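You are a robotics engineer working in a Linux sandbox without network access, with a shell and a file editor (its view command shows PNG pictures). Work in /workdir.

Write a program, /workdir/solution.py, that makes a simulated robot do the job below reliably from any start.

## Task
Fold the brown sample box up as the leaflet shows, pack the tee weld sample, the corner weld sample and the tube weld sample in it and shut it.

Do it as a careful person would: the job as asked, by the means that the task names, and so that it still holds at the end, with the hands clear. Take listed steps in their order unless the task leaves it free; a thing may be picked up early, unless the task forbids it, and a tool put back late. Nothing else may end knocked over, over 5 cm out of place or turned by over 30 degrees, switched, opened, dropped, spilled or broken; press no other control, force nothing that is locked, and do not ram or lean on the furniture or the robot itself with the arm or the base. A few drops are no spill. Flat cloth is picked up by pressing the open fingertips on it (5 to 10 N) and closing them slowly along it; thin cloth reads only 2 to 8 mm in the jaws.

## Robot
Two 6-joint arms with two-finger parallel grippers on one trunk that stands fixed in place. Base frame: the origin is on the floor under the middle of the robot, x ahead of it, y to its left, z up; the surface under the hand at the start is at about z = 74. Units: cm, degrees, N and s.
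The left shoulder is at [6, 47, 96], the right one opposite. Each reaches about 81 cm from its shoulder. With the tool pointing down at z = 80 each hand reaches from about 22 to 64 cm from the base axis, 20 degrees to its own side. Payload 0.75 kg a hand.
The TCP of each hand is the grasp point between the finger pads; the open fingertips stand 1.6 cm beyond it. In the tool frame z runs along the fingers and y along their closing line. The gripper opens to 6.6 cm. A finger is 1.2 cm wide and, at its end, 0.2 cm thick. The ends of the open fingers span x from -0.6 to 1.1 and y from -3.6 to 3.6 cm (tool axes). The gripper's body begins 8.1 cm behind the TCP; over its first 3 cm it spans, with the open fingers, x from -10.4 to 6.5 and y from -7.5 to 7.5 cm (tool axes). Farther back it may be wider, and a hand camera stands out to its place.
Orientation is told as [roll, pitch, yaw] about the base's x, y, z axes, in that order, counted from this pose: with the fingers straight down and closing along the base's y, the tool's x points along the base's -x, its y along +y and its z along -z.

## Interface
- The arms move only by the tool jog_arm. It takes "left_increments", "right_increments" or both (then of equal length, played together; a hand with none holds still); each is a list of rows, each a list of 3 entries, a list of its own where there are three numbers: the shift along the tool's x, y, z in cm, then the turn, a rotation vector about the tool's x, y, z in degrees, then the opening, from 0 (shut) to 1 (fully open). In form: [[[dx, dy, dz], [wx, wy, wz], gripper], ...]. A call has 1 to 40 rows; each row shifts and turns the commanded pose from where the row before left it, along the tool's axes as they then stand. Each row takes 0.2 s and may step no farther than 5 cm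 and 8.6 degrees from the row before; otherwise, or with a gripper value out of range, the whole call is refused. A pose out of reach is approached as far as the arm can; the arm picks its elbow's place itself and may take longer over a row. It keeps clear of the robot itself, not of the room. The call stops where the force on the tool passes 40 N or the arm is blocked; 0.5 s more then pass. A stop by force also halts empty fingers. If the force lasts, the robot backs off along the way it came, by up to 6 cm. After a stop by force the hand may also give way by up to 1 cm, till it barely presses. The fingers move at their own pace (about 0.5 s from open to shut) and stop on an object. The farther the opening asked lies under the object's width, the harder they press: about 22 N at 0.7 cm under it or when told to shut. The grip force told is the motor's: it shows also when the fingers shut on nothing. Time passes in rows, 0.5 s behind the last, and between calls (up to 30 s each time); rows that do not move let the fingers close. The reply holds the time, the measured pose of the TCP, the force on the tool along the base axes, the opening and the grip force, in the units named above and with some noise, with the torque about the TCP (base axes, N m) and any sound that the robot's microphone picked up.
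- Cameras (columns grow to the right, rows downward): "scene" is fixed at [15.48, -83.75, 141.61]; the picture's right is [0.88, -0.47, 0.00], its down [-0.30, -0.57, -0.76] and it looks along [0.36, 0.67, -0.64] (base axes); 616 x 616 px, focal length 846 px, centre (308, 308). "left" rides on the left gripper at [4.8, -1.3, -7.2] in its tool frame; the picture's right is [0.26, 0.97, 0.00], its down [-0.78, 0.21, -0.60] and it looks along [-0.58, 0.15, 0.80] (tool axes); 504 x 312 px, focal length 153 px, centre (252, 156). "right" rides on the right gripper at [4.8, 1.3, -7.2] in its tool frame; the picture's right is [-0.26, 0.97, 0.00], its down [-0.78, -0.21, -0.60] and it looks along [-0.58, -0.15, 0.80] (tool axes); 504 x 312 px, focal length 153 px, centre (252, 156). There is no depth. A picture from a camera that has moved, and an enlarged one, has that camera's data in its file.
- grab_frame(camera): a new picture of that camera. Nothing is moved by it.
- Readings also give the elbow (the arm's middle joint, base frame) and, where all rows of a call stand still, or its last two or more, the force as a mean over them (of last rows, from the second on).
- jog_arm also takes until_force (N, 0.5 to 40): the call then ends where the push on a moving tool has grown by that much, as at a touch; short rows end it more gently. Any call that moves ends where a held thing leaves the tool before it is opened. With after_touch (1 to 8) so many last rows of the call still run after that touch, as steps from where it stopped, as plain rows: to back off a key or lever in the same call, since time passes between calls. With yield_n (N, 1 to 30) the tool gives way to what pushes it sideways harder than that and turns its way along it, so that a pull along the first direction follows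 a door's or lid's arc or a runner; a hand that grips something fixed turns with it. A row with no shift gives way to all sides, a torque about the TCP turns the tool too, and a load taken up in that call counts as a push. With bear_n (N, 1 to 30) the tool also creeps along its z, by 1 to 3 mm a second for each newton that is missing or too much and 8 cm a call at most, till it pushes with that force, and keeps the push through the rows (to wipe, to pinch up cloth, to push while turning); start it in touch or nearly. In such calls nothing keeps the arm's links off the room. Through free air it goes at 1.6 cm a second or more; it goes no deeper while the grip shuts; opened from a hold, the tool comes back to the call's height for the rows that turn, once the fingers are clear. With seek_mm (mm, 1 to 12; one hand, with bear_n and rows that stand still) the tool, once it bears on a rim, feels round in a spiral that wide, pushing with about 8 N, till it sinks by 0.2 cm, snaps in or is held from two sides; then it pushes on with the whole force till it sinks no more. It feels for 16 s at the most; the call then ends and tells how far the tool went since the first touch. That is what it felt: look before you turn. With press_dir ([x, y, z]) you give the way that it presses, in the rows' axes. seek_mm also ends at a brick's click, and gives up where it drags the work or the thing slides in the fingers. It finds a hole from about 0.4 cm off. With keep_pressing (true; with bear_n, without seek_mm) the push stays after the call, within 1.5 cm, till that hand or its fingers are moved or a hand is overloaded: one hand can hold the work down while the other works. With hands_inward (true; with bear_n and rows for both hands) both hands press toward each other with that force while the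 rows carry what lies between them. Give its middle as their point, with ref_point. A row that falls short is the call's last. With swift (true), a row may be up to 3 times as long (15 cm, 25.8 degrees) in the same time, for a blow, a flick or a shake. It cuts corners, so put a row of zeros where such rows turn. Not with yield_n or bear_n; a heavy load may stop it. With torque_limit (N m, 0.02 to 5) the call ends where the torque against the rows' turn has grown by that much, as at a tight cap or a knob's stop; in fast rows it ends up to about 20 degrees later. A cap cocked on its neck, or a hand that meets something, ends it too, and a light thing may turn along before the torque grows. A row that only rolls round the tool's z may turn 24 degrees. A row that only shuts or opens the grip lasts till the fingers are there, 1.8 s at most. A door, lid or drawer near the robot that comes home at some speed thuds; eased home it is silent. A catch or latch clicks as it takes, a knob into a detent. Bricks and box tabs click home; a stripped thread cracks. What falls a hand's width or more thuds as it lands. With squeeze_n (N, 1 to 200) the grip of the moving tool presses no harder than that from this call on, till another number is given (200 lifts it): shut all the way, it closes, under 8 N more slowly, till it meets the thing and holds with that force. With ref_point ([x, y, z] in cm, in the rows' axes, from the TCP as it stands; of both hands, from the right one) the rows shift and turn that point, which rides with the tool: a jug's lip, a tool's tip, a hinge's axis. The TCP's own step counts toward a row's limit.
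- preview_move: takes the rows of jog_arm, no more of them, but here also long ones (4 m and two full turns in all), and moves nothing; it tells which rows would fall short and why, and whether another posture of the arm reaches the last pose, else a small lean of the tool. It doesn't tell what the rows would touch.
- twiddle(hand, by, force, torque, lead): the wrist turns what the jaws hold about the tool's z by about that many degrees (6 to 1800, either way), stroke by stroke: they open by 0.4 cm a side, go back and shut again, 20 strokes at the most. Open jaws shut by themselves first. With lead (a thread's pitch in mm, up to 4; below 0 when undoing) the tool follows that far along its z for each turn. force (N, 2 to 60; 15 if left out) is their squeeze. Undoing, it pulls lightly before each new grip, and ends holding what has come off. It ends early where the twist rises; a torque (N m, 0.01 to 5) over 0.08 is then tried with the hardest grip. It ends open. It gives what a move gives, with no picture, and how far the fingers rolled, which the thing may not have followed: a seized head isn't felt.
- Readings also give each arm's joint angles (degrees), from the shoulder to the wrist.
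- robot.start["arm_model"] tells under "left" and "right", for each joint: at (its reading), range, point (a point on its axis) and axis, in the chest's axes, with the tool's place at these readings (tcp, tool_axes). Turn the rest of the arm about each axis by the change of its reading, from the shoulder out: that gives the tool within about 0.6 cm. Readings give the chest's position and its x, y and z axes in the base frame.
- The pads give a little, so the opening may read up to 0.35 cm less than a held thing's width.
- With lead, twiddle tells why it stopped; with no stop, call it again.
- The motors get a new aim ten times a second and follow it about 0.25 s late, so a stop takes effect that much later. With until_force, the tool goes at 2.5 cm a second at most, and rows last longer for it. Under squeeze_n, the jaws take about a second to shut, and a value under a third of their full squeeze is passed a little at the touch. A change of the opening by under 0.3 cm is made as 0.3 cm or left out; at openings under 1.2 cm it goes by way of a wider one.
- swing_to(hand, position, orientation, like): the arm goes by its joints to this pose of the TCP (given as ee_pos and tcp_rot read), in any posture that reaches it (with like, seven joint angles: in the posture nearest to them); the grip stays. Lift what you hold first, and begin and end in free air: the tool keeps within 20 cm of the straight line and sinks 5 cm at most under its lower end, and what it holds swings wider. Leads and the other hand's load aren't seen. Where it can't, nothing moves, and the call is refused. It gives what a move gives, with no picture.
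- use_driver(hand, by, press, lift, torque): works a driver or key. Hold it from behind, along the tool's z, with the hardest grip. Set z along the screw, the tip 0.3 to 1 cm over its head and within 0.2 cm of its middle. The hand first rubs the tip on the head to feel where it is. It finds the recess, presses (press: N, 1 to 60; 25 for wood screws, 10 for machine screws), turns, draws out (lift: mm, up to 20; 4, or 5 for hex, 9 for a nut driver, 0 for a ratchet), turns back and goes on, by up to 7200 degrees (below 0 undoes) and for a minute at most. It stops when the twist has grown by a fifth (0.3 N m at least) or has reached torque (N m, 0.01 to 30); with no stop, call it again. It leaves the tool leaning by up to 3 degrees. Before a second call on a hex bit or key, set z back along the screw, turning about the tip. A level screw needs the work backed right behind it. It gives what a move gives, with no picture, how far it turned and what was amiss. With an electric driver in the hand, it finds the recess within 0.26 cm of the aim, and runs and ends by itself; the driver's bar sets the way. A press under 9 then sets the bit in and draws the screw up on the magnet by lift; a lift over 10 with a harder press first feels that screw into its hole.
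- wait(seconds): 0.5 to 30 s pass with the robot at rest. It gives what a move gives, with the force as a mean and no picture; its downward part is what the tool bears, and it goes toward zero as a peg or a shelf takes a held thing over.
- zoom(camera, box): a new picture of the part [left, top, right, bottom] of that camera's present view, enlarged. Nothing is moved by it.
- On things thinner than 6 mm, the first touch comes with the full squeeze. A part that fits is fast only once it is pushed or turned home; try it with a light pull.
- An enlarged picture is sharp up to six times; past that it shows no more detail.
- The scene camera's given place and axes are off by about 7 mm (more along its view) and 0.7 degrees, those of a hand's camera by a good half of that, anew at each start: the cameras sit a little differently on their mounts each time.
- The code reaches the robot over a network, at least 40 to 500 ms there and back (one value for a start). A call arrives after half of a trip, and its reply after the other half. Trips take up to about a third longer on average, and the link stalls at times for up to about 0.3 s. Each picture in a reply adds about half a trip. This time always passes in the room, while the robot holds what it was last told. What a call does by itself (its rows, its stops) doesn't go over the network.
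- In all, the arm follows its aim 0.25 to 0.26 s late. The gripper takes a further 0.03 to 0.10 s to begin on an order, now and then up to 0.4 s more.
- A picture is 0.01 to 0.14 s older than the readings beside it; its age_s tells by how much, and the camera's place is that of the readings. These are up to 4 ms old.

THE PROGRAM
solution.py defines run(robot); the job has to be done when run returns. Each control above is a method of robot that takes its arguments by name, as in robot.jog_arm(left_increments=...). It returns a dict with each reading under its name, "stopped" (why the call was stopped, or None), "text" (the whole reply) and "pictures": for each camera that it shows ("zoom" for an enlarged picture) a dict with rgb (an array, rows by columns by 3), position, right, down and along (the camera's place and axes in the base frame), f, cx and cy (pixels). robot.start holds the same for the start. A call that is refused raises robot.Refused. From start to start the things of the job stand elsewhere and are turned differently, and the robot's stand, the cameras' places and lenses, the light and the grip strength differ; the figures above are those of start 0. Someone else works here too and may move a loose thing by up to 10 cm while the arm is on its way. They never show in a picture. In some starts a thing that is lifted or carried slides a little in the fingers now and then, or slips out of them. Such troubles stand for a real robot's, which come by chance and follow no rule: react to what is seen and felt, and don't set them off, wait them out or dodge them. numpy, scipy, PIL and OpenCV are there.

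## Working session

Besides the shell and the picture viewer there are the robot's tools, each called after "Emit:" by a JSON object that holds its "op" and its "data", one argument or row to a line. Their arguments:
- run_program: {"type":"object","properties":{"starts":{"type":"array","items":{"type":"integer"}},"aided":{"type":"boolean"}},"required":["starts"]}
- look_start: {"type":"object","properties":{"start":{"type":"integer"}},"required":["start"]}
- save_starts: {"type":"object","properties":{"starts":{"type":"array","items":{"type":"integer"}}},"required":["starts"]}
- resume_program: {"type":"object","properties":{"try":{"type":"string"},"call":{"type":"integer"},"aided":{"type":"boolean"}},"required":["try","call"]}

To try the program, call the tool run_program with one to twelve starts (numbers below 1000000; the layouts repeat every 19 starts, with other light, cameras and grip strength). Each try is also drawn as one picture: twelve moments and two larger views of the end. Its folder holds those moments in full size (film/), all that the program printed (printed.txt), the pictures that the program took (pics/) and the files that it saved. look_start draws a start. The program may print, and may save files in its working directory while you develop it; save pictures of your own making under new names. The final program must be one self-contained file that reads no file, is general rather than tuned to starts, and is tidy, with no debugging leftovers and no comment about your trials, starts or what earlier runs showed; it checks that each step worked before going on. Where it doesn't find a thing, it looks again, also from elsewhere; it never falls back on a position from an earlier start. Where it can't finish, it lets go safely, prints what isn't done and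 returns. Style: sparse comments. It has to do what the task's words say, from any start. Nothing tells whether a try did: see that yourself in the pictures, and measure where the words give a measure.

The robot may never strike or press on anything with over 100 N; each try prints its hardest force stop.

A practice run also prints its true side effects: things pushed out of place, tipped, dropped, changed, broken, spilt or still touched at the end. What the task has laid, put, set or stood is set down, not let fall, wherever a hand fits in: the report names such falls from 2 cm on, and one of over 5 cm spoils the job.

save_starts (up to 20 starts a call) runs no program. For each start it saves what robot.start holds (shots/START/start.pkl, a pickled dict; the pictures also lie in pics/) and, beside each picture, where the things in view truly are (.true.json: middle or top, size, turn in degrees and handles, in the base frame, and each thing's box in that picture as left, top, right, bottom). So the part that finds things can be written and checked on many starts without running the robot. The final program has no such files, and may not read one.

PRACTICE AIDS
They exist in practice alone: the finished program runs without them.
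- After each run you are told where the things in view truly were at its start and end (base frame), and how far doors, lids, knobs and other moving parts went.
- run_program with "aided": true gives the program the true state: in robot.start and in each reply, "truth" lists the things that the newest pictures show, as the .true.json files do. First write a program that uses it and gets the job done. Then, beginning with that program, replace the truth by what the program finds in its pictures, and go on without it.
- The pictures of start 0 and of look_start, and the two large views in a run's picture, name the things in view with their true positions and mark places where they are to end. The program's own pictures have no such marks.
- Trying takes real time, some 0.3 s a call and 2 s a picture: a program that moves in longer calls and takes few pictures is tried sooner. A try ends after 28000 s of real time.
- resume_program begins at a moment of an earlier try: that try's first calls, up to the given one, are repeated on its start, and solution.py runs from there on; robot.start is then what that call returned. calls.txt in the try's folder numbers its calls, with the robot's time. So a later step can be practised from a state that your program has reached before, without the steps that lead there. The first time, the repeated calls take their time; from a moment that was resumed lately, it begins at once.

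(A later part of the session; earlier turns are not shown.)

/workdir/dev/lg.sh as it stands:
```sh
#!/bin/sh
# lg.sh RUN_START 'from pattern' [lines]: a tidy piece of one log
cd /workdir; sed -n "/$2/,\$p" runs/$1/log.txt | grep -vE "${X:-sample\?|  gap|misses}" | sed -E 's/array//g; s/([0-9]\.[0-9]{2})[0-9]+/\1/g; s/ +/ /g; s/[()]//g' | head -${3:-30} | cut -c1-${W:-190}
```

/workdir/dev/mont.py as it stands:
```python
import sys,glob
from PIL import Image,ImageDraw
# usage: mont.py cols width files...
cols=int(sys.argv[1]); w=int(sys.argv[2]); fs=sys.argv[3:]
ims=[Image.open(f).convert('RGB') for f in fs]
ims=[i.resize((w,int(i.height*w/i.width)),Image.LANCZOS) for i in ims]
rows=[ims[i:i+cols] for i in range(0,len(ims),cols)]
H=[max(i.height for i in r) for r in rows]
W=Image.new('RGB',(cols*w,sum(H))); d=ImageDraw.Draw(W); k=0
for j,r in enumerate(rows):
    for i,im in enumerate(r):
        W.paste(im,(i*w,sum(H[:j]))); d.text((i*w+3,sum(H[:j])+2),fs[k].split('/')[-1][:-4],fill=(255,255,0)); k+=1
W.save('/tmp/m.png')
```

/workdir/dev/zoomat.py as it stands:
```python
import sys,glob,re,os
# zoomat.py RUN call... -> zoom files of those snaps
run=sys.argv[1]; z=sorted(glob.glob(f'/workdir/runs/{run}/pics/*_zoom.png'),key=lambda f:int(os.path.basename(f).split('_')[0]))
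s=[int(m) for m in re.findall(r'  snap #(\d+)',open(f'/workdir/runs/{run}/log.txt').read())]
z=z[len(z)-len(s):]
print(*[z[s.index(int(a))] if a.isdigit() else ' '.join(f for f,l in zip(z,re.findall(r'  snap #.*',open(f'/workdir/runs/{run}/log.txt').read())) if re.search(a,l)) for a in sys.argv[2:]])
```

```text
truly, at the start (base frame, cm): brown sample box middle [45.4, 10.1, 74.1], turned -32.0 degrees; tee weld sample middle [32.9, 24.6, 75.0], turned -150.0 degrees; brown sample box inside top [45.5, 10.3, 74.3], turned -32.0 degrees; corner weld sample middle [36.7, 33.1, 75.0], turned -38.0 degrees; tube weld sample middle [59.5, -7.3, 75.0], turned 172.0 degrees; brown sample box left lid wing middle [44.9, 28.2, 74.1], turned to 0.0 degrees (shut 90.0, open 0.0); brown sample box left back ear middle [40.1, 22.4, 74.1], turned to 0.0 degrees (shut 90.0, open 0.0); brown sample box lid middle [53.3, 22.6, 74.1], turned to -0.0 degrees (shut 90.0, open 0.0); brown sample box lid flap middle [56.8, 28.2, 74.1], turned to 0.0 degrees (shut 90.0, open 0.0); brown sample box left side middle [36.0, 16.1, 74.1], turned to 0.0 degrees (shut 90.0, open 0.0); brown sample box back wall middle [49.5, 16.6, 74.1], turned to -0.0 degrees (shut 90.0, open 0.0); brown sample box inner wall middle [38.9, -0.2, 74.1], turned to 0.0 degrees (shut 90.0, open 0.0); brown sample box wall top middle [40.1, 1.7, 74.1], turned to -0.0 degrees (shut 90.0, open 0.0); brown sample box left front ear middle [31.9, 9.5, 74.1], turned to -0.0 degrees (shut 90.0, open 0.0); brown sample box front wall middle [41.4, 3.7, 74.1], turned to -0.0 degrees (shut 90.0, open 0.0); brown sample box right lid wing middle [62.0, 17.4, 74.1], turned to 0.0 degrees (shut 90.0, open 0.0)
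truly, at the end (base frame, cm): brown sample box middle [34.4, -1.2, 74.1], turned -42.0 degrees; tee weld sample middle [31.2, 2.3, 75.3], turned -132.0 degrees; brown sample box inside top [34.5, -1.0, 74.3], turned -42.0 degrees; corner weld sample middle [35.1, -1.0, 75.3], turned 47.0 degrees; tube weld sample middle [38.8, -3.8, 75.3], turned 137.0 degrees; brown sample box left lid wing middle [31.6, 8.5, 82.1], turned to 96.2 degrees (shut 90.0, open 0.0); brown sample box wall top middle [30.8, -5.1, 78.1], turned to 80.6 degrees (shut 90.0, open 0.0); brown sample box left back ear middle [32.7, 7.2, 76.0], turned to 97.9 degrees (shut 90.0, open 0.0); brown sample box lid flap middle [37.3, 2.0, 88.2], turned to 33.1 degrees (shut 90.0, open 0.0); brown sample box front wall middle [30.6, -5.4, 76.1], turned to 89.3 degrees (shut 90.0, open 0.0); brown sample box lid middle [38.9, 3.8, 82.2], turned to 52.2 degrees (shut 90.0, open 0.0); brown sample box inner wall middle [31.1, -4.8, 76.2], turned to 98.2 degrees (shut 90.0, open 0.0); brown sample box left side middle [27.7, 4.9, 76.1], turned to 92.0 degrees (shut 90.0, open 0.0); brown sample box right side middle [41.1, -7.3, 76.1], turned to 92.0 degrees (shut 90.0, open 0.0); brown sample box right lid wing middle [44.3, -3.0, 82.1], turned to 94.7 degrees (shut 90.0, open 0.0); brown sample box back wall middle [39.0, 3.9, 75.7], turned to 52.7 degrees (shut 90.0, open 0.0)
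truly, parts that move: brown sample box left lid wing turns from 90 (shut) to 0 (open) degrees: 0 at the start, 0 to 172 on the way, 96.2 at the end; brown sample box left back ear turns from 90 (shut) to 0 (open) degrees: 0 at the start, -71.4 to 172 on the way, 97.9 at the end; brown sample box lid turns from 90 (shut) to 0 (open) degrees: -0 at the start, -7.5 to 89.9 on the way, 52.2 at the end; brown sample box lid flap turns from 90 (shut) to 0 (open) degrees: 0 at the start, 0 to 111.1 on the way, 33.1 at the end; brown sample box left side turns from 90 (shut) to 0 (open) degrees: 0 at the start, 0 to 158 on the way, 92 at the end; brown sample box back wall turns from 90 (shut) to 0 (open) degrees: -0 at the start, -2.1 to 91.2 on the way, 52.7 at the end; brown sample box inner wall turns from 90 (shut) to 0 (open) degrees: 0 at the start, 0 to 110.1 on the way, 98.2 at the end; brown sample box wall top turns from 90 (shut) to 0 (open) degrees: -0 at the start, -0 to 98.6 on the way, 80.6 at the end

start 76: the program ran to its end; ended at 912 s after 586 calls; force stops 0; side effects: none; picture: runs/099_start76/film.png
truly, at the start (base frame, cm): brown sample box middle [51.7, -21.9, 74.1], turned 146.0 degrees; tee weld sample middle [28.5, -13.5, 75.0], turned 110.0 degrees; brown sample box inside top [51.6, -22.1, 74.3], turned 146.0 degrees; corner weld sample middle [38.0, 8.0, 75.0], turned 0.0 degrees; brown sample box lid middle [43.5, -34.1, 74.1], turned to -0.0 degrees (shut 90.0, open 0.0); brown sample box lid flap middle [39.8, -39.7, 74.1], turned to 0.0 degrees (shut 90.0, open 0.0); brown sample box left lid wing middle [51.7, -40.0, 74.1], turned to 0.0 degrees (shut 90.0, open 0.0); brown sample box back wall middle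 [47.4, -28.2, 74.1], turned to -0.0 degrees (shut 90.0, open 0.0); brown sample box right lid wing middle [35.0, -28.7, 74.1], turned to 0.0 degrees (shut 90.0, open 0.0); brown sample box left back ear middle [56.7, -34.4, 74.1], turned to 0.0 degrees (shut 90.0, open 0.0); brown sample box right front ear middle [46.8, -9.3, 74.1], turned to -0.0 degrees (shut 90.0, open 0.0); brown sample box right back ear middle [38.3, -22.0, 74.1], turned to 0.0 degrees (shut 90.0, open 0.0); brown sample box right side middle [42.5, -15.7, 74.1], turned to 0.0 degrees (shut 90.0, open 0.0); brown sample box left side middle [60.9, -28.1, 74.1], turned to 0.0 degrees (shut 90.0, open 0.0); brown sample box front wall middle [56.0, -15.6, 74.1], turned to -0.0 degrees (shut 90.0, open 0.0); brown sample box left front ear middle [65.2, -21.7, 74.1], turned to -0.0 degrees (shut 90.0, open 0.0)
truly, at the end (base frame, cm): brown sample box inside top [33.7, -1.2, 74.3], turned -35.0 degrees; brown sample box wall top middle [30.5, -5.8, 78.1], turned to 79.1 degrees (shut 90.0, open 0.0); brown sample box front wall middle [30.3, -6.0, 76.1], turned to 89.3 degrees (shut 90.0, open 0.0); brown sample box inner wall middle [30.8, -5.5, 76.3], turned to 99.6 degrees (shut 90.0, open 0.0); brown sample box lid flap middle [31.0, -5.1, 75.9], turned to 82.8 degrees (shut 90.0, open 0.0); brown sample box left lid wing middle [26.9, 4.0, 76.3], turned to 95.7 degrees (shut 90.0, open 0.0); brown sample box right side middle [41.1, -6.6, 76.1], turned to 90.1 degrees (shut 90.0, open 0.0); brown sample box left side middle [26.1, 3.8, 76.1], turned to 90.4 degrees (shut 90.0, open 0.0); brown sample box lid middle [34.0, -0.8, 77.7], turned to 96.6 degrees (shut 90.0, open 0.0); brown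 sample box back wall middle [36.9, 3.3, 76.1], turned to 87.1 degrees (shut 90.0, open 0.0)
truly, parts that move: brown sample box lid turns from 90 (shut) to 0 (open) degrees: -0 at the start, -3.9 to 96.6 on the way, 96.6 at the end; brown sample box lid flap turns from 90 (shut) to 0 (open) degrees: 0 at the start, 0 to 102.3 on the way, 82.8 at the end; brown sample box left lid wing turns from 90 (shut) to 0 (open) degrees: 0 at the start, 0 to 170.1 on the way, 95.7 at the end; brown sample box back wall turns from 90 (shut) to 0 (open) degrees: -0 at the start, -0.4 to 91.1 on the way, 87.1 at the end; brown sample box right lid wing turns from 90 (shut) to 0 (open) degrees: 0 at the start, 0 to 170.3 on the way, 96.5 at the end; brown sample box left back ear turns from 90 (shut) to 0 (open) degrees: 0 at the start, -50.9 to 172 on the way, 98.8 at the end; brown sample box right front ear turns from 90 (shut) to 0 (open) degrees: -0 at the start, -51 to 167.4 on the way, 89.5 at the end; brown sample box right back ear turns from 90 (shut) to 0 (open) degrees: 0 at the start, -50.9 to 172 on the way, 99.8 at the end

start 77: the program ran to its end; ended at 1083 s after 537 calls; force stops 0; side effects: lab box on the floor; sample tee on the floor; sample corner on the floor; sample tube on the floor; picture: runs/099_start77/film.png
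truly, at the start (base frame, cm): brown sample box middle [37.8, 7.6, 74.1], turned -41.0 degrees; tee weld sample middle [42.0, 33.8, 75.0], turned -104.0 degrees; brown sample box inside top [37.9, 7.7, 74.3], turned -41.0 degrees; corner weld sample middle [32.4, 24.4, 75.0], turned 0.0 degrees; tube weld sample middle [49.0, -17.0, 75.0], turned 41.0 degrees; sample box leaflet middle [61.2, 42.4, 87.3], turned -31.0 degrees; brown sample box left lid wing middle [40.0, 25.5, 74.1], turned to 0.0 degrees (shut 90.0, open 0.0); brown sample box lid flap middle [51.8, 23.7, 74.1], turned to 0.0 degrees (shut 90.0, open 0.0); brown sample box lid middle [47.4, 18.7, 74.1], turned to -0.0 degrees (shut 90.0, open 0.0); brown sample box left back ear middle [34.4, 20.5, 74.1], turned to 0.0 degrees (shut 90.0, open 0.0); brown sample box back wall middle [42.8, 13.3, 74.1], turned to -0.0 degrees (shut 90.0, open 0.0); brown sample box inner wall middle [29.8, -1.6, 74.1], turned to 0.0 degrees (shut 90.0, open 0.0); brown sample box wall top middle [31.3, 0.1, 74.1], turned to -0.0 degrees (shut 90.0, open 0.0); brown sample box front wall middle [32.8, 1.8, 74.1], turned to -0.0 degrees (shut 90.0, open 0.0); brown sample box right lid wing middle [55.2, 12.2, 74.1], turned to 0.0 degrees (shut 90.0, open 0.0); brown sample box right front ear middle [41.1, -5.6, 74.1], turned to -0.0 degrees (shut 90.0, open 0.0)
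truly, at the end (base frame, cm): brown sample box middle [35.5, -5.8, 0.1], turned -74.0 degrees; tee weld sample middle [21.7, -16.4, 1.0], turned 63.0 degrees; brown sample box inside top [35.7, -5.7, 0.3], turned -74.0 degrees; corner weld sample middle [17.7, -15.8, 1.0], turned -121.0 degrees; sample box leaflet middle [61.2, 42.4, 87.3], turned -31.0 degrees
truly, parts that move: brown sample box left lid wing turns from 90 (shut) to 0 (open) degrees: 0 at the start, 0 to 167 on the way, 96.4 at the end; brown sample box lid flap turns from 90 (shut) to 0 (open) degrees: 0 at the start, 0 to 103.6 on the way, 9.5 at the end; brown sample box lid turns from 90 (shut) to 0 (open) degrees: -0 at the start, -5.3 to 21.3 on the way, -3.6 at the end; brown sample box left back ear turns from 90 (shut) to 0 (open) degrees: 0 at the start, -67 to 172 on the way, 96.2 at the end; brown sample box back wall turns from 90 (shut) to 0 (open) degrees: -0 at the start, -8.9 to 90.9 on the way, -1.3 at the end; brown sample box inner wall turns from 90 (shut) to 0 (open) degrees: 0 at the start, 0 to 110.6 on the way, 99.2 at the end; brown sample box wall top turns from 90 (shut) to 0 (open) degrees: -0 at the start, -0 to 98.7 on the way, 79.5 at the end; brown sample box front wall turns from 90 (shut) to 0 (open) degrees: -0 at the start, -0.5 to 91.6 on the way, 89.4 at the end

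start 78: the program ran to its end; ended at 753 s after 399 calls; force stops 0; side effects: none; picture: runs/099_start78/film.png
truly, at the start (base frame, cm): brown sample box middle [44.4, -2.5, 74.1], turned -20.0 degrees; tee weld sample middle [24.0, 7.6, 75.0], turned 24.0 degrees; brown sample box inside top [44.5, -2.4, 74.3], turned -20.0 degrees; corner weld sample middle [35.1, 26.5, 75.0], turned 74.0 degrees; tube weld sample middle [64.9, -13.8, 75.0], turned -152.0 degrees; brown sample box left back ear middle [36.5, 8.3, 74.1], turned to 0.0 degrees (shut 90.0, open 0.0); brown sample box left lid wing middle [40.0, 15.0, 74.1], turned to 0.0 degrees (shut 90.0, open 0.0); brown sample box left side middle [34.0, 1.2, 74.1], turned to 0.0 degrees (shut 90.0, open 0.0); brown sample box left front ear middle [31.4, -6.1, 74.1], turned to -0.0 degrees (shut 90.0, open 0.0); brown sample box lid middle [49.4, 11.4, 74.1], turned to -0.0 degrees (shut 90.0, open 0.0); brown sample box back wall middle [47.0, 4.7, 74.1], turned to -0.0 degrees (shut 90.0, open 0.0); brown sample box lid flap middle [51.6, 17.6, 74.1], turned to 0.0 degrees (shut 90.0, open 0.0); brown sample box inner wall middle [40.4, -14.0, 74.1], turned to 0.0 degrees (shut 90.0, open 0.0); brown sample box wall top middle [41.1, -11.9, 74.1], turned to -0.0 degrees (shut 90.0, open 0.0); brown sample box front wall middle [41.9, -9.7, 74.1], turned to -0.0 degrees (shut 90.0, open 0.0); brown sample box right lid wing middle [59.0, 8.2, 74.1], turned to 0.0 degrees (shut 90.0, open 0.0)
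truly, at the end (base frame, cm): brown sample box middle [32.1, -6.2, 74.1], turned -41.0 degrees; tee weld sample middle [30.5, 19.1, 75.0], turned 23.0 degrees; brown sample box inside top [32.2, -6.1, 74.3], turned -41.0 degrees; corner weld sample middle [35.1, 26.5, 75.0], turned 74.0 degrees; tube weld sample middle [64.9, -13.8, 75.0], turned -152.0 degrees; brown sample box left lid wing middle [32.7, 9.0, 81.2], turned to 53.5 degrees (shut 90.0, open 0.0); brown sample box wall top middle [28.6, -10.2, 78.1], turned to 80.4 degrees (shut 90.0, open 0.0); brown sample box front wall middle [28.3, -10.5, 76.1], turned to 89.3 degrees (shut 90.0, open 0.0); brown sample box inner wall middle [28.8, -9.9, 76.3], turned to 98.4 degrees (shut 90.0, open 0.0); brown sample box right side middle [38.9, -12.2, 76.1], turned to 91.9 degrees (shut 90.0, open 0.0); brown sample box lid flap middle [43.5, 6.9, 84.7], turned to 0.3 degrees (shut 90.0, open 0.0); brown sample box right back ear middle [40.6, -6.9, 76.0], turned to 95.6 degrees (shut 90.0, open 0.0); brown sample box lid middle [40.2, 3.1, 80.2], turned to 0.7 degrees (shut 90.0, open 0.0); brown sample box left back ear middle [30.0, 2.1, 76.1], turned to 100.9 degrees (shut 90.0, open 0.0); brown sample box left side middle [25.2, -0.2, 76.1], turned to 89.1 degrees (shut 90.0, open 0.0); brown sample box right lid wing middle [48.0, -3.4, 80.4], turned to 0.4 degrees (shut 90.0, open 0.0)
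truly, parts that move: brown sample box left back ear turns from 90 (shut) to 0 (open) degrees: 0 at the start, -57.7 to 172 on the way, 100.9 at the end; brown sample box left lid wing turns from 90 (shut) to 0 (open) degrees: 0 at the start, 0 to 103.9 on the way, 53.5 at the end; brown sample box left side turns from 90 (shut) to 0 (open) degrees: 0 at the start, 0 to 154.2 on the way, 89.1 at the end; brown sample box left front ear turns from 90 (shut) to 0 (open) degrees: -0 at the start, -57.7 to 164.3 on the way, 89.5 at the end; brown sample box lid turns from 90 (shut) to 0 (open) degrees: -0 at the start, -2.7 to 2 on the way, 0.7 at the end; brown sample box back wall turns from 90 (shut) to 0 (open) degrees: -0 at the start, -0.6 to 90.3 on the way, 41.6 at the end; brown sample box lid flap turns from 90 (shut) to 0 (open) degrees: 0 at the start, 0 to 0.3 on the way, 0.3 at the end; brown sample box inner wall turns from 90 (shut) to 0 (open) degrees: 0 at the start, 0 to 108.5 on the way, 98.4 at the end

start 79: the program ran to its end; ended at 779 s after 500 calls; force stops 0; side effects: none; picture: runs/099_start79/film.png
truly, at the start (base frame, cm): brown sample box middle [37.2, 5.8, 74.1], turned -56.0 degrees; tee weld sample middle [22.3, 22.8, 75.0], turned -1.0 degrees; brown sample box inside top [37.3, 5.9, 74.3], turned -56.0 degrees; corner weld sample middle [27.9, 33.6, 75.0], turned 73.0 degrees; tube weld sample middle [55.1, -1.7, 75.0], turned -70.0 degrees; brown sample box wall top middle [29.0, 0.3, 74.1], turned to -0.0 degrees (shut 90.0, open 0.0); brown sample box inner wall middle [27.1, -1.0, 74.1], turned to 0.0 degrees (shut 90.0, open 0.0); brown sample box front wall middle [30.9, 1.6, 74.1], turned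 to -0.0 degrees (shut 90.0, open 0.0); brown sample box left front ear middle [24.5, 10.7, 74.1], turned to -0.0 degrees (shut 90.0, open 0.0); brown sample box right front ear middle [37.0, -7.7, 74.1], turned to -0.0 degrees (shut 90.0, open 0.0); brown sample box left side middle [30.9, 15.0, 74.1], turned to 0.0 degrees (shut 90.0, open 0.0); brown sample box right side middle [43.4, -3.3, 74.1], turned to 0.0 degrees (shut 90.0, open 0.0); brown sample box back wall middle [43.5, 10.1, 74.1], turned to -0.0 degrees (shut 90.0, open 0.0); brown sample box left back ear middle [37.2, 19.3, 74.1], turned to 0.0 degrees (shut 90.0, open 0.0); brown sample box right back ear middle [49.6, 0.9, 74.1], turned to 0.0 degrees (shut 90.0, open 0.0); brown sample box left lid wing middle [43.9, 22.6, 74.1], turned to 0.0 degrees (shut 90.0, open 0.0)
truly, at the end (base frame, cm): brown sample box middle [34.8, -1.5, 74.1], turned -34.0 degrees; tee weld sample middle [31.1, 1.6, 75.3], turned -124.0 degrees; brown sample box inside top [34.9, -1.3, 74.3], turned -34.0 degrees; corner weld sample middle [22.5, 39.4, 75.0], turned 74.0 degrees; tube weld sample middle [54.4, -18.5, 75.0], turned -72.0 degrees; brown sample box left lid wing middle [34.4, 13.2, 81.2], turned to 98.1 degrees (shut 90.0, open 0.0); brown sample box lid flap middle [43.9, 12.1, 84.7], turned to 59.7 degrees (shut 90.0, open 0.0); brown sample box lid middle [41.8, 9.0, 80.0], turned to -0.2 degrees (shut 90.0, open 0.0); brown sample box right front ear middle [37.4, -9.7, 76.1], turned to 89.5 degrees (shut 90.0, open 0.0); brown sample box left back ear middle [31.9, 6.6, 76.0], turned to 96.2 degrees (shut 90.0, open 0.0); brown sample box wall top middle [31.8, -5.9, 78.1], turned to 78.8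 degrees (shut 90.0, open 0.0); brown sample box front wall middle [31.6, -6.2, 76.1], turned to 89.4 degrees (shut 90.0, open 0.0); brown sample box inner wall middle [32.0, -5.6, 76.3], turned to 99.9 degrees (shut 90.0, open 0.0); brown sample box left side middle [27.2, 3.6, 76.1], turned to 91.6 degrees (shut 90.0, open 0.0); brown sample box back wall middle [38.8, 4.5, 75.4], turned to 40.0 degrees (shut 90.0, open 0.0); brown sample box right side middle [42.4, -6.6, 76.1], turned to 90.1 degrees (shut 90.0, open 0.0)
truly, parts that move: brown sample box wall top turns from 90 (shut) to 0 (open) degrees: -0 at the start, -0 to 97.9 on the way, 78.8 at the end; brown sample box inner wall turns from 90 (shut) to 0 (open) degrees: 0 at the start, 0 to 111 on the way, 99.9 at the end; brown sample box front wall turns from 90 (shut) to 0 (open) degrees: -0 at the start, -0.2 to 91.6 on the way, 89.4 at the end; brown sample box left front ear turns from 90 (shut) to 0 (open) degrees: -0 at the start, -66.6 to 164.7 on the way, 89.5 at the end; brown sample box right front ear turns from 90 (shut) to 0 (open) degrees: -0 at the start, -71.7 to 170 on the way, 89.5 at the end; brown sample box left side turns from 90 (shut) to 0 (open) degrees: 0 at the start, 0 to 156.5 on the way, 91.6 at the end; brown sample box right side turns from 90 (shut) to 0 (open) degrees: 0 at the start, -0.1 to 158.6 on the way, 90.1 at the end; brown sample box back wall turns from 90 (shut) to 0 (open) degrees: -0 at the start, -1.2 to 86.5 on the way, 40 at the end

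start 80: the program ran to its end; ended at 952 s after 570 calls; force stops 0; side effects: none; picture: runs/099_start80/film.png
truly, at the start (base frame, cm): brown sample box middle [45.5, 8.6, 74.1], turned 157.0 degrees; tee weld sample middle [31.3, 31.0, 75.0], turned 63.0 degrees; brown sample box inside top [45.4, 8.5, 74.3], turned 157.0 degrees; corner weld sample middle [28.4, 18.1, 75.0], turned 101.0 degrees; tube weld sample middle [48.2, -16.7, 75.0], turned -86.0 degrees; sample box leaflet middle [58.8, 41.5, 87.3], turned -24.0 degrees; brown sample box right lid wing middle [30.3, -1.2, 74.1], turned to 0.0 degrees (shut 90.0, open 0.0); brown sample box right back ear middle [32.3, 6.0, 74.1], turned to 0.0 degrees (shut 90.0, open 0.0); brown sample box lid middle [39.7, -4.9, 74.1], turned to -0.0 degrees (shut 90.0, open 0.0); brown sample box lid flap middle [37.1, -11.1, 74.1], turned to 0.0 degrees (shut 90.0, open 0.0); brown sample box back wall middle [42.5, 1.6, 74.1], turned to -0.0 degrees (shut 90.0, open 0.0); brown sample box right front ear middle [38.3, 20.1, 74.1], turned to -0.0 degrees (shut 90.0, open 0.0); brown sample box inner wall middle [50.3, 19.8, 74.1], turned to 0.0 degrees (shut 90.0, open 0.0); brown sample box right side middle [35.3, 13.0, 74.1], turned to 0.0 degrees (shut 90.0, open 0.0); brown sample box wall top middle [49.4, 17.7, 74.1], turned to -0.0 degrees (shut 90.0, open 0.0); brown sample box front wall middle [48.5, 15.6, 74.1], turned to -0.0 degrees (shut 90.0, open 0.0)
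truly, at the end (base frame, cm): brown sample box middle [33.1, -2.6, 74.1], turned -36.0 degrees; brown sample box inside top [33.2, -2.5, 74.3], turned -36.0 degrees; brown sample box right front ear middle [35.3, -10.9, 76.0], turned to 89.5 degrees (shut 90.0, open 0.0); brown sample box wall top middle [29.9, -7.0, 78.1], turned to 80.8 degrees (shut 90.0, open 0.0); brown sample box front wall middle [29.7, -7.2, 76.1], turned to 89.3 degrees (shut 90.0, open 0.0); brown sample box inner wall middle [30.1, -6.6, 76.2], turned to 98.0 degrees (shut 90.0, open 0.0); brown sample box lid flap middle [30.4, -6.3, 75.9], turned to 82.8 degrees (shut 90.0, open 0.0); brown sample box right side middle [40.4, -8.0, 76.1], turned to 91.8 degrees (shut 90.0, open 0.0); brown sample box right lid wing middle [40.3, -7.2, 76.3], turned to 95.9 degrees (shut 90.0, open 0.0); brown sample box left lid wing middle [26.5, 2.9, 76.3], turned to 94.7 degrees (shut 90.0, open 0.0); brown sample box left side middle [25.7, 2.7, 76.1], turned to 91.6 degrees (shut 90.0, open 0.0); brown sample box lid middle [33.5, -2.1, 77.7], turned to 96.6 degrees (shut 90.0, open 0.0); sample box leaflet middle [58.8, 41.5, 87.3], turned -24.0 degrees; brown sample box back wall middle [36.5, 2.0, 76.1], turned to 87.1 degrees (shut 90.0, open 0.0)
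truly, parts that move: brown sample box right lid wing turns from 90 (shut) to 0 (open) degrees: 0 at the start, 0 to 172 on the way, 95.9 at the end; brown sample box right back ear turns from 90 (shut) to 0 (open) degrees: 0 at the start, -69.3 to 172 on the way, 89.4 at the end; brown sample box lid turns from 90 (shut) to 0 (open) degrees: -0 at the start, -2.9 to 96.6 on the way, 96.6 at the end; brown sample box lid flap turns from 90 (shut) to 0 (open) degrees: 0 at the start, 0 to 107.6 on the way, 82.8 at the end; brown sample box back wall turns from 90 (shut) to 0 (open) degrees: -0 at the start, -0.4 to 90.8 on the way, 87.1 at the end; brown sample box right front ear turns from 90 (shut) to 0 (open) degrees: -0 at the start, -69.4 to 167.5 on the way, 89.5 at the end; brown sample box inner wall turns from 90 (shut) to 0 (open) degrees: 0 at the start, 0 to 109.9 on the way, 98 at the end; brown sample box right side turns from 90 (shut) to 0 (open) degrees: 0 at the start, -0.1 to 158.1 on the way, 91.8 at the end
```

```bash
cd /workdir; grep -E "TROUBLE|GAVE|CRASH" runs/099_start*/log.txt | sed -E 's/runs.099_start//; s/.log.txt//' | cut -c1-130 | uniq -c; echo; X='sample\?|  gap|misses' W=230 dev/lg.sh 099_start77 'CHECKPOINT carried' 70 | grep -A28 -m1 'shut the lid'
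```

```text
      1 69:TROUBLE lock the front wall TEST ABORT
      1 70:TROUBLE put the tee sample aside a hand was stopped: stopped in row 3 (left hand): the held thing left the tool; the commanded 
      1 70:TROUBLE fold a side up a hand was stopped: stopped in row 5 (left hand): the force on the tool passed its limit at 40 N (the re
      2 70:TROUBLE fold a side up a hand was stopped: stopped in row 6 (right hand): the force on the tool passed its limit at 40 N (the r
      1 70:TROUBLE bring the box within reach the box is not to be seen as it should be
      1 70:TROUBLE in recovery the box is not to be seen as it should be
      1 70:TROUBLE bring the box within reach the box is not to be seen as it should be
      1 70:TROUBLE in recovery the box is not to be seen as it should be
      1 70:TROUBLE bring the box within reach the box is not to be seen as it should be
      1 70:TROUBLE in recovery the box is not to be seen as it should be
      1 70:TROUBLE bring the box within reach the box is not to be seen as it should be
      1 70:TROUBLE in recovery the box is not to be seen as it should be
      1 70:GAVE UP could not bring the box within reach
      1 71:TROUBLE put the corner sample aside the corner sample is not in the jaws
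      1 72:TROUBLE shut the lid a hand was stopped: stopped in row 4 (left hand): the force on the tool passed its limit at 40 N (the read
      1 74:TROUBLE fold the wings and the flap the hands cannot get at the box
      1 74:TROUBLE fold the wings and the flap the box is not to be seen as it should be
      1 75:TROUBLE lock the front wall TEST ABORT
      1 75:TROUBLE shut the lid the box is not to be seen as it should be
      1 75:GAVE UP could not shut the lid
      1 76:TROUBLE fold an ear in a hand was stopped: out of reach
      1 77:TROUBLE shut the lid the box is not to be seen as it should be
      1 77:TROUBLE in recovery the box is not to be seen as it should be
      1 77:TROUBLE shut the lid the box is not to be seen as it should be
      1 77:TROUBLE in recovery the box is not to be seen as it should be
      1 77:TROUBLE shut the lid the box is not to be seen as it should be
      1 77:TROUBLE in recovery the box is not to be seen as it should be
      1 77:TROUBLE shut the lid the box is not to be seen as it should be
      1 77:TROUBLE in recovery the box is not to be seen as it should be
      1 77:GAVE UP could not shut the lid
      1 78:TROUBLE lock the front wall TEST ABORT
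      5 78:TROUBLE fold the wings and the flap the box is not to be seen as it should be
      1 78:GAVE UP could not fold the wings and the flap
      1 79:TROUBLE pack the corner sample the corner sample is not in the jaws
      4 79:TROUBLE pack the corner sample no hand can move the corner sample
      1 79:GAVE UP could not pack the corner sample
      1 80:TROUBLE put the corner sample aside a hand was stopped: stopped in row 5 (left hand): the held thing left the tool; the command

STEP shut the lid 0
share 2.59, 'right', 315, 20, -90, 180, -15
 look #487 t=976 597/31 bw=40/39 lw=103/97 rw=106/99 fl=59/58 [ 34.9 -0.6 -32.9] err[ 0. -0.4 -0.9]
 look #493 t=993 51/407 bw=86/70 lid=55/11 lw=103/96 rw=106/98 fl=19/58 [ 34.5 -0.9 -32.5] err[ 3.2 5.5 -8.5]
 look #493 t=993 WIDE 288/4 bw=71/70 lid=9/11 lw=103/96 rw=107/98 fl=60/58 [ 31.3 -7. -25.1] err[ 0. -0.6 -1.1]
 snap #494 t=993 ready bw=71/70 lid=9/11 lw=103/96 rw=107/98 fl=60/58 [ 31.3 -7. -25.1] err[ 0. -0.6 -1.1]
 snap #496 t=1005 pushed bw=71/64 lid=9/11 lw=103/96 rw=107/98 fl=60/70 [ 31.3 -7. -25.1] err[ 0.7 -0.1 1.9]
 snap #499 t=1017 in bw=71/-6 lid=9/-5 lw=103/96 rw=107/98 fl=60/9 [ 31.3 -7. -25.1] err[ 1. 3.8 13.9] TILT 94
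 snap #502 t=1024 down bw=71/-1 lid=9/-4 lw=103/96 rw=107/98 fl=60/10 [ 31.3 -7. -25.1] err[-7.2 11.3 1.9] TILT 72
 SOUND heard: thud, thud
 look #507 t=1034 0/392 bw=90 lid=90 lw=103 rw=107 fl=84 [ 31.3 -7. -25.1] err[-4.2 -1.2 48.9]
 look #507 t=1034 WIDE 0/0 bw=88 lid=94 lw=103 rw=107 fl=84 [ 17.3 -21. -65.1] err[-18.2 -15.2 8.9]
 look #507 t=1034 WIDE 0/0 bw=88 lid=94 lw=103 rw=107 fl=84 [ 17.3 -21. -65.1] err[-18.2 -15.2 8.9]
TROUBLE shut the lid the box is not to be seen as it should be
 snap #508 t=1034 bw=71 lid=9 lw=103 rw=107 fl=60 [ 31.3 -7. -25.1] err[-4.2 -1.2 48.9]
 look #512 t=1042 0/665 bw=90 lid=90 lw=103 rw=107 fl=60 [ 31.3 -7. -25.1] err[-4.2 -1.2 48.9]
 look #512 t=1042 WIDE 0/101 bw=90 lid=50 lw=103 rw=107 fl=60 [ 17.3 -21. 14.9] err[-18.2 -15.2 88.9]
 look #512 t=1042 WIDE 0/97 bw=95 lid=50 lw=103 rw=107 fl=60 [ 17.3 -21. 14.9] err[-18.2 -15.2 88.9]
TROUBLE in recovery the box is not to be seen as it should be
 look #515 t=1042 0/663 bw=90 lid=90 lw=103 rw=107 fl=60 [ 31.3 -7. -25.1] err[-4.2 -1.2 48.9]
 look #515 t=1042 WIDE 0/102 bw=90 lid=50 lw=103 rw=107 fl=60 [ 17.3 -21. 14.9] err[-18.2 -15.2 88.9]
 look #515 t=1042 WIDE 0/98 bw=95 lid=50 lw=103 rw=107 fl=60 [ 17.3 -21. 14.9] err[-18.2 -15.2 88.9]
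TROUBLE shut the lid the box is not to be seen as it should be
 snap #516 t=1042 bw=71 lid=9 lw=103 rw=107 fl=60 [ 31.3 -7. -25.1] err[-4.2 -1.2 48.9]
 look #520 t=1054 0/664 bw=90 lid=90 lw=103 rw=107 fl=60 [ 31.3 -7. -25.1] err[-4.2 -1.2 48.9]
 look #520 t=1054 WIDE 0/102 bw=90 lid=50 lw=103 rw=107 fl=60 [ 17.3 -21. 14.9] err[-18.2 -15.2 88.9]
 look #520 t=1054 WIDE 0/99 bw=95 lid=50 lw=103 rw=107 fl=60 [ 17.3 -21. 14.9] err[-18.2 -15.2 88.9]
TROUBLE in recovery the box is not to be seen as it should be
 look #523 t=1054 0/664 bw=90 lid=90 lw=103 rw=107 fl=60 [ 31.3 -7. -25.1] err[-4.2 -1.2 48.9]
```

```bash
cd /workdir; X='sample\?|  gap|misses' W=200 dev/lg.sh 099_start75 'CHECKPOINT pack_all' 24
```

```text
CHECKPOINT pack_all #534 t=882 real 880
STEP shut the lid 0
share 3.0, 'right', 315, 20, -90, 180, 0
 look #538 t=886 537/26 bw=40/40 lw=101/99 rw=102/97 fl=62/62 [ 36.7 0.7 -39.8] err[-0.4 -0.2 0.2]
 look #544 t=902 375/11 bw=92/91 lid=58/58 lw=101/99 rw=103/97 fl=45/62 [ 35.2 -0.4 -39.9] err[-0.5 -0.1 0.1]
 snap #545 t=902 ready bw=92/91 lid=58/58 lw=101/99 rw=103/97 fl=45/62 [ 35.2 -0.4 -39.9] err[-0.4 -0.1 0.1]
 snap #547 t=907 pushed bw=92/84 lid=58/70 lw=101/99 rw=103/97 fl=45/69 [ 35.2 -0.4 -39.9] err[-0.8 -0.5 2.1]
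 snap #549 t=910 in bw=92/91 lid=58/82 lw=101 rw=103/97 fl=45/46 [ 35.2 -0.4 -39.9] err[0.7 0.1 4.1]
 snap #552 t=915 down bw=92/87 lid=58/90 lw=101/98 rw=103/97 fl=45/18 [ 35.2 -0.4 -39.9] err[0.7 0.1 4.1]
 look #557 t=924 387/12 bw=57/53 lid=47/51 lw=102/98 rw=103/97 fl=32/39 [ 34.2 -0.6 -43.9] err[-0.4 0. 0.1]
share 3.0, 'right', 0, 1, 0, 90, 15, 70, 18
 look #561 t=927 393/35 bw=57/53 lid=48/51 lw=102/98 rw=103/97 fl=32/39 [ 34.3 -0.6 -44. ] err[-0.3 -0. -0. ]
 look #567 t=937 485/2 bw=51/51 lid=51/51 lw=103/98 rw=103/97 fl=34/39 [ 36.6 0.7 -39.7] err[-0.5 -0.2 0.3]
STEP shut the lid 1
share 3.0, 'right', 315, 20, -90, 180, 0
 look #571 t=941 636/5 bw=53/51 lid=50/51 lw=105/98 rw=103/97 fl=34/39 [ 36.7 0.7 -39.9] err[-0.4 -0.2 0.1]
 look #577 t=956 406/7 bw=86/85 lid=72/72 lw=105/97 rw=104/96 fl=36/39 [ 35.4 0.7 -40.4] err[-0.5 -0.1 0.6]
 snap #578 t=956 ready bw=86/85 lid=72/73 lw=105/97 rw=104/96 fl=36/39 [ 35.4 0.7 -40.4] err[-0.5 -0.1 0.6]
 snap #580 t=962 pushed bw=86/84 lid=72/76 lw=105/97 rw=104/96 fl=36/70 [ 35.4 0.7 -40.4] err[-1.1 -0.9 1.6]
 snap #582 t=965 in bw=86/85 lid=72/80 lw=105/97 rw=104/96 fl=36/71 [ 35.4 0.7 -40.4] err[-1.1 -1. 1.6]
 snap #585 t=969 down bw=86/89 lid=72/87 lw=105/97 rw=104/96 fl=36/21 [ 35.4 0.7 -40.4] err[-0.7 -1. 1.6]
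 look #590 t=978 456/9 bw=57/52 lid=47/51 lw=105/97 rw=102/96 fl=36/39 [ 35.5 1.2 -41.3] err[-0.4 -0. 0.7]
STEP shut the lid 2
share 2.24, 'right', 180, 20, -50, 180, -15
```

```bash
cd /workdir; python3 dev/mont.py 3 420 $(python3 dev/zoomat.py 099_start75 545 547 549) $(python3 dev/zoomat.py 099_start77 494 496 499); grep -hE "ready|pushed| in bw|snap.* down bw" runs/09[4589]_start*/log.txt -H | sed -E 's/runs.0//; s/_start/ /; s/.log.txt: +snap #[0-9]+ t=[0-9]+//; s/[lr]w=[0-9/]+ //g; s/(bw|lid|fl)=[0-9]+\//\1/g; s/\[ *[-0-9. ]+\] err//' | awk '{k=$1" "$2; if(k!=p){printf "\n%s",k; p=k}; $1="";$2=""; printf " |%s",$0}' | sed -E 's/ +/ /g; s/ready/\n   R/g; s/pushed/P/g; s/down/D/g; s/\[ /[/g' | cut -c1-200 | paste -sd' ' | sed -E 's/ (9[0-9] [0-9]+ \|)/\n\1/g; s/    R/\n      R/2g' | cut -c1-190 | head -70
```

```text
94 104 |     R bw91 lid60 fl59 [-0.2 -0.1 0. ] | P bw83 lid70 fl97 [-0.3 -0.1 1. ] | in bw86 lid82 fl97 [-0.7 -0.3 1. ] | D bw87 lid96 fl84 [-0.1 -0.3 2. ]
94 107 | 
      R bw91 lid59 fl59 [-0. 0. 0.5] | P bw83 lid69 fl96 [-0.3 -0.2 0.5] | in bw87 lid82 fl93 [-0.4 -0.3 0.5] | D bw87 lid96 fl83 [0.1 -0.3 1.5]
94 35 | 
      R bw91 lid55 fl58 [0.4 0.4 0.5] | P bw86 lid60 fl104 [0.4 0.4 0.5] | in bw91 lid77 fl102 [0.1 0.5 0.5] | D bw88 lid96 fl83 [0.5 0.5 1.5]
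94 36 | 
      R bw91 lid60 fl60 [-0.1 -0.9 -0.8] | P bw83 lid70 fl100 [-0.1 -0.9 -0.8] | in bw91 lid79 fl100 [-0.2 -1. -0.8] | D bw87 lid96 fl83 [-0.1 -1. -0.8]
95 45 | 
      R bw91 lid60 fl62 [0.9 -0.3 -0.6] | P bw83 lid72 fl94 [0.5 -0.7 0.4] | in bw86 lid86 fl90 [0.4 -0.8 0.4] | D bw87 lid97 fl83 [0.9 -0.7 1.4]
95 47 | 
      R bw91 lid58 fl62 [-0.5 0.2 -0.1] | P bw87 lid63 fl114 [-0.5 0.2 -0.1] | in bw85 lid82 fl98 [-0.8 0.2 0.9] | D bw88 lid95 fl85 [-0.4 0.1 0.9]
95 49 | 
      R bw91 lid61 fl57 [0.2 0.1 0.3] | P bw84 lid74 fl65 [-0.3 -0.5 0.3] | in bw91 lid84 fl40 [-0. -0.3 0.3] | D bw91 lid86 fl25 [0.2 -0.1 0.3] | 
      R bw86 lid74 fl44 [0.2 0.2 -0.5] | P bw84 lid78 fl90 [-0.3 -0.4 0.5] | in bw86 lid85 fl90 [-0.3 -0.4 0.5] | D bw87 lid97 fl83 [0.5 -0.3 0.5]
98 58 | 
      R bw91 lid59 fl50 [0.2 -0.6 -1.5] | P bw83 lid73 fl51 [-0. -1. -1.5] | in bw89 lid84 fl45 [-0. -1. -1.5] | D bw91 lid85 fl27 [0.2 -0.6 -0.5] | 
      R bw81 lid68 fl40 [0.2 -0.4 -1.8] | P bw80 lid68 fl90 [0.3 -0.4 -1.8] | in bw86 lid85 fl90 [0.2 -0.6 -1.8] | D bw87 lid97 fl83 [0.1 -0.7 -1.8]
98 63 | 
      R bw91 lid63 fl61 [-0. -0.1 0.1] | P bw84 lid75 fl87 [-0.4 -0.7 1.1] | in bw86 lid77 fl86 [-0.5 -0.8 1.1] | D bw85 lid78 fl84 [-0.5 -0.5 2.1] | 
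      R bw91 lid70 fl61 [-0.1 -0. 0.2] | P bw84 lid78 fl104 [-0.3 -0.4 0.2] | in bw86 lid83 fl97 [-0.4 -0.3 0.2] | D bw87 lid97 fl83 [0.2 -0.3 1.2]
98 65 | 
      R bw91 lid58 fl59 [-0.2 -0.4 -0.2] | P bw82 lid68 fl104 [-0.3 -0.4 -0.2] | in bw85 lid83 fl97 [-0.5 -0.4 0.8] | D bw88 lid95 fl85 [-0.2 -0.4 0.8]
98 68 | 
      R rbe=113/94 bw91 lid60 fl60 [0.2 0.1 0.1] | P bw83 lid70 fl108 [0.1 0. 0.1] | in bw86 lid84 fl97 [0. -0.1 0.1] | D bw87 lid97 fl83 [0.6 -0.1 0.1]
99 69 | 
      R bw91 lid54 fl66 [-0.3 0.2 0.1] | P bw81 lid67 fl106 [-0.3 0.2 0.1] | in bw85 lid80 fl99 [-0.4 0.2 0.1] | D bw89 lid95 fl85 [-0.3 0.2 0.1]
99 71 | 
      R bw91 lid58 fl66 [0.2 0.1 -0.1] | P bw86 lid64 fl115 [0.2 0.1 -0.1]
99 72 | 
      R bw91 lid62 fl58 [0.3 -0.2 0. ] | P bw84 lid75 fl68 [-0.1 -0.9 0. ] | in bw85 lid81 fl65 [-0.2 -1.1 0. ] | D bw91 lid85 fl27 [-0.1 -0.9 1. ] | 
      R bw85 lid63 fl46 [0.3 -0.2 -0.3] | P bw80 lid68 fl103 [0.3 -0.1 -0.3] | in bw84 lid69 fl114 [0.2 0.2 0.7] | 
      R bw81 lid67 fl64 [0.3 -0.3 0.5] | P bw80 lid68 fl100 [0.3 -0.3 -0.5] | in bw91 lid61 fl121 [0.1 0.3 0.5] | D bw87 lid97 fl83 [0.2 -0.1 0.5]
99 73 | 
      R bw91 lid60 fl66 [0.4 0.3 -0.3] | P bw84 lid70 fl105 [0.3 0.3 -0.3] | in bw87 lid83 fl100 [0.2 0.2 -0.3] | D bw87 lid96 fl83 [0.5 0.1 0.7]
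99 74 | 
      R bw91 lid64 fl64 [-0.1 -0.6 -0.6] | P bw84 lid76 fl86 [-0.5 -1.1 0.4] | in bw84 lid79 fl82 [-0.7 -1.3 0.4] | D bw85 lid78 fl83 [-0.7 -1.2 0.4] | 
      R bw91 lid71 fl64 [-0. -0.5 -1.3] | P bw84 lid78 fl106 [-0.1 -0.6 -1.3] | in bw86 lid84 fl98 [-0.3 -0.4 -0.3] | D bw87 lid97 fl83 [-0.3 -0.5 -0.3]
99 75 | 
      R bw91 lid58 fl62 [-0.4 -0.1 0.1] | P bw84 lid70 fl69 [-0.8 -0.5 2.1] | in bw91 lid82 fl46 [0.7 0.1 4.1] | D bw87 lid90 fl18 [0.7 0.1 4.1] | 
      R bw85 lid73 fl39 [-0.5 -0.1 0.6] | P bw84 lid76 fl70 [-1.1 -0.9 1.6] | in bw85 lid80 fl71 [-1.1 -1. 1.6] | D bw89 lid87 fl21 [-0.7 -1. 1.6] | 
      R bw77 lid67 fl39 [-0.2 0.2 0.5] | P bw82 lid68 fl39 [-0.1 0.1 -0.5] | in bw91 lid84 fl38 [-0. 0.2 -0.5] | D bw89 lid88 fl17 [-0.4 0.3 0.5] | 
      R bw76 lid67 fl37 [-0.3 -0.1 0.2] | P bw81 lid68 fl40 [-0. -0.2 0.2] | in bw91 lid84 fl40 [0.1 -0. 0.2] | D bw88 lid89 fl13 [0.1 -0. 0.2]
99 76 | 
      R bw91 lid54 fl56 [0.6 -0.4 -0.2] | P bw80 lid67 fl102 [0.6 -0.4 -0.2] | in bw85 lid82 fl98 [0.4 -0.5 0.8] | D bw87 lid97 fl83 [0.5 -0.6 0.8]
99 77 | 
      R bw70 lid11 fl58 [0. -0.6 -1.1] | P bw64 lid11 fl70 [0.7 -0.1 1.9] | in bw-6 lid-5 fl9 [1. 3.8 13.9] TILT 94 | D bw-1 lid-4 fl10 [-7.2 11.3 1.9] TILT 72
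99 80 | 
      R bw91 lid54 fl60 [0.3 0.2 -0. ] | P bw80 lid68 fl70 [0.1 -0. 1. ] | in bw87 lid82 fl99 [-0. -0. 1.] | D bw87 lid97 fl83 [0.3 -0.1 2. ]
```

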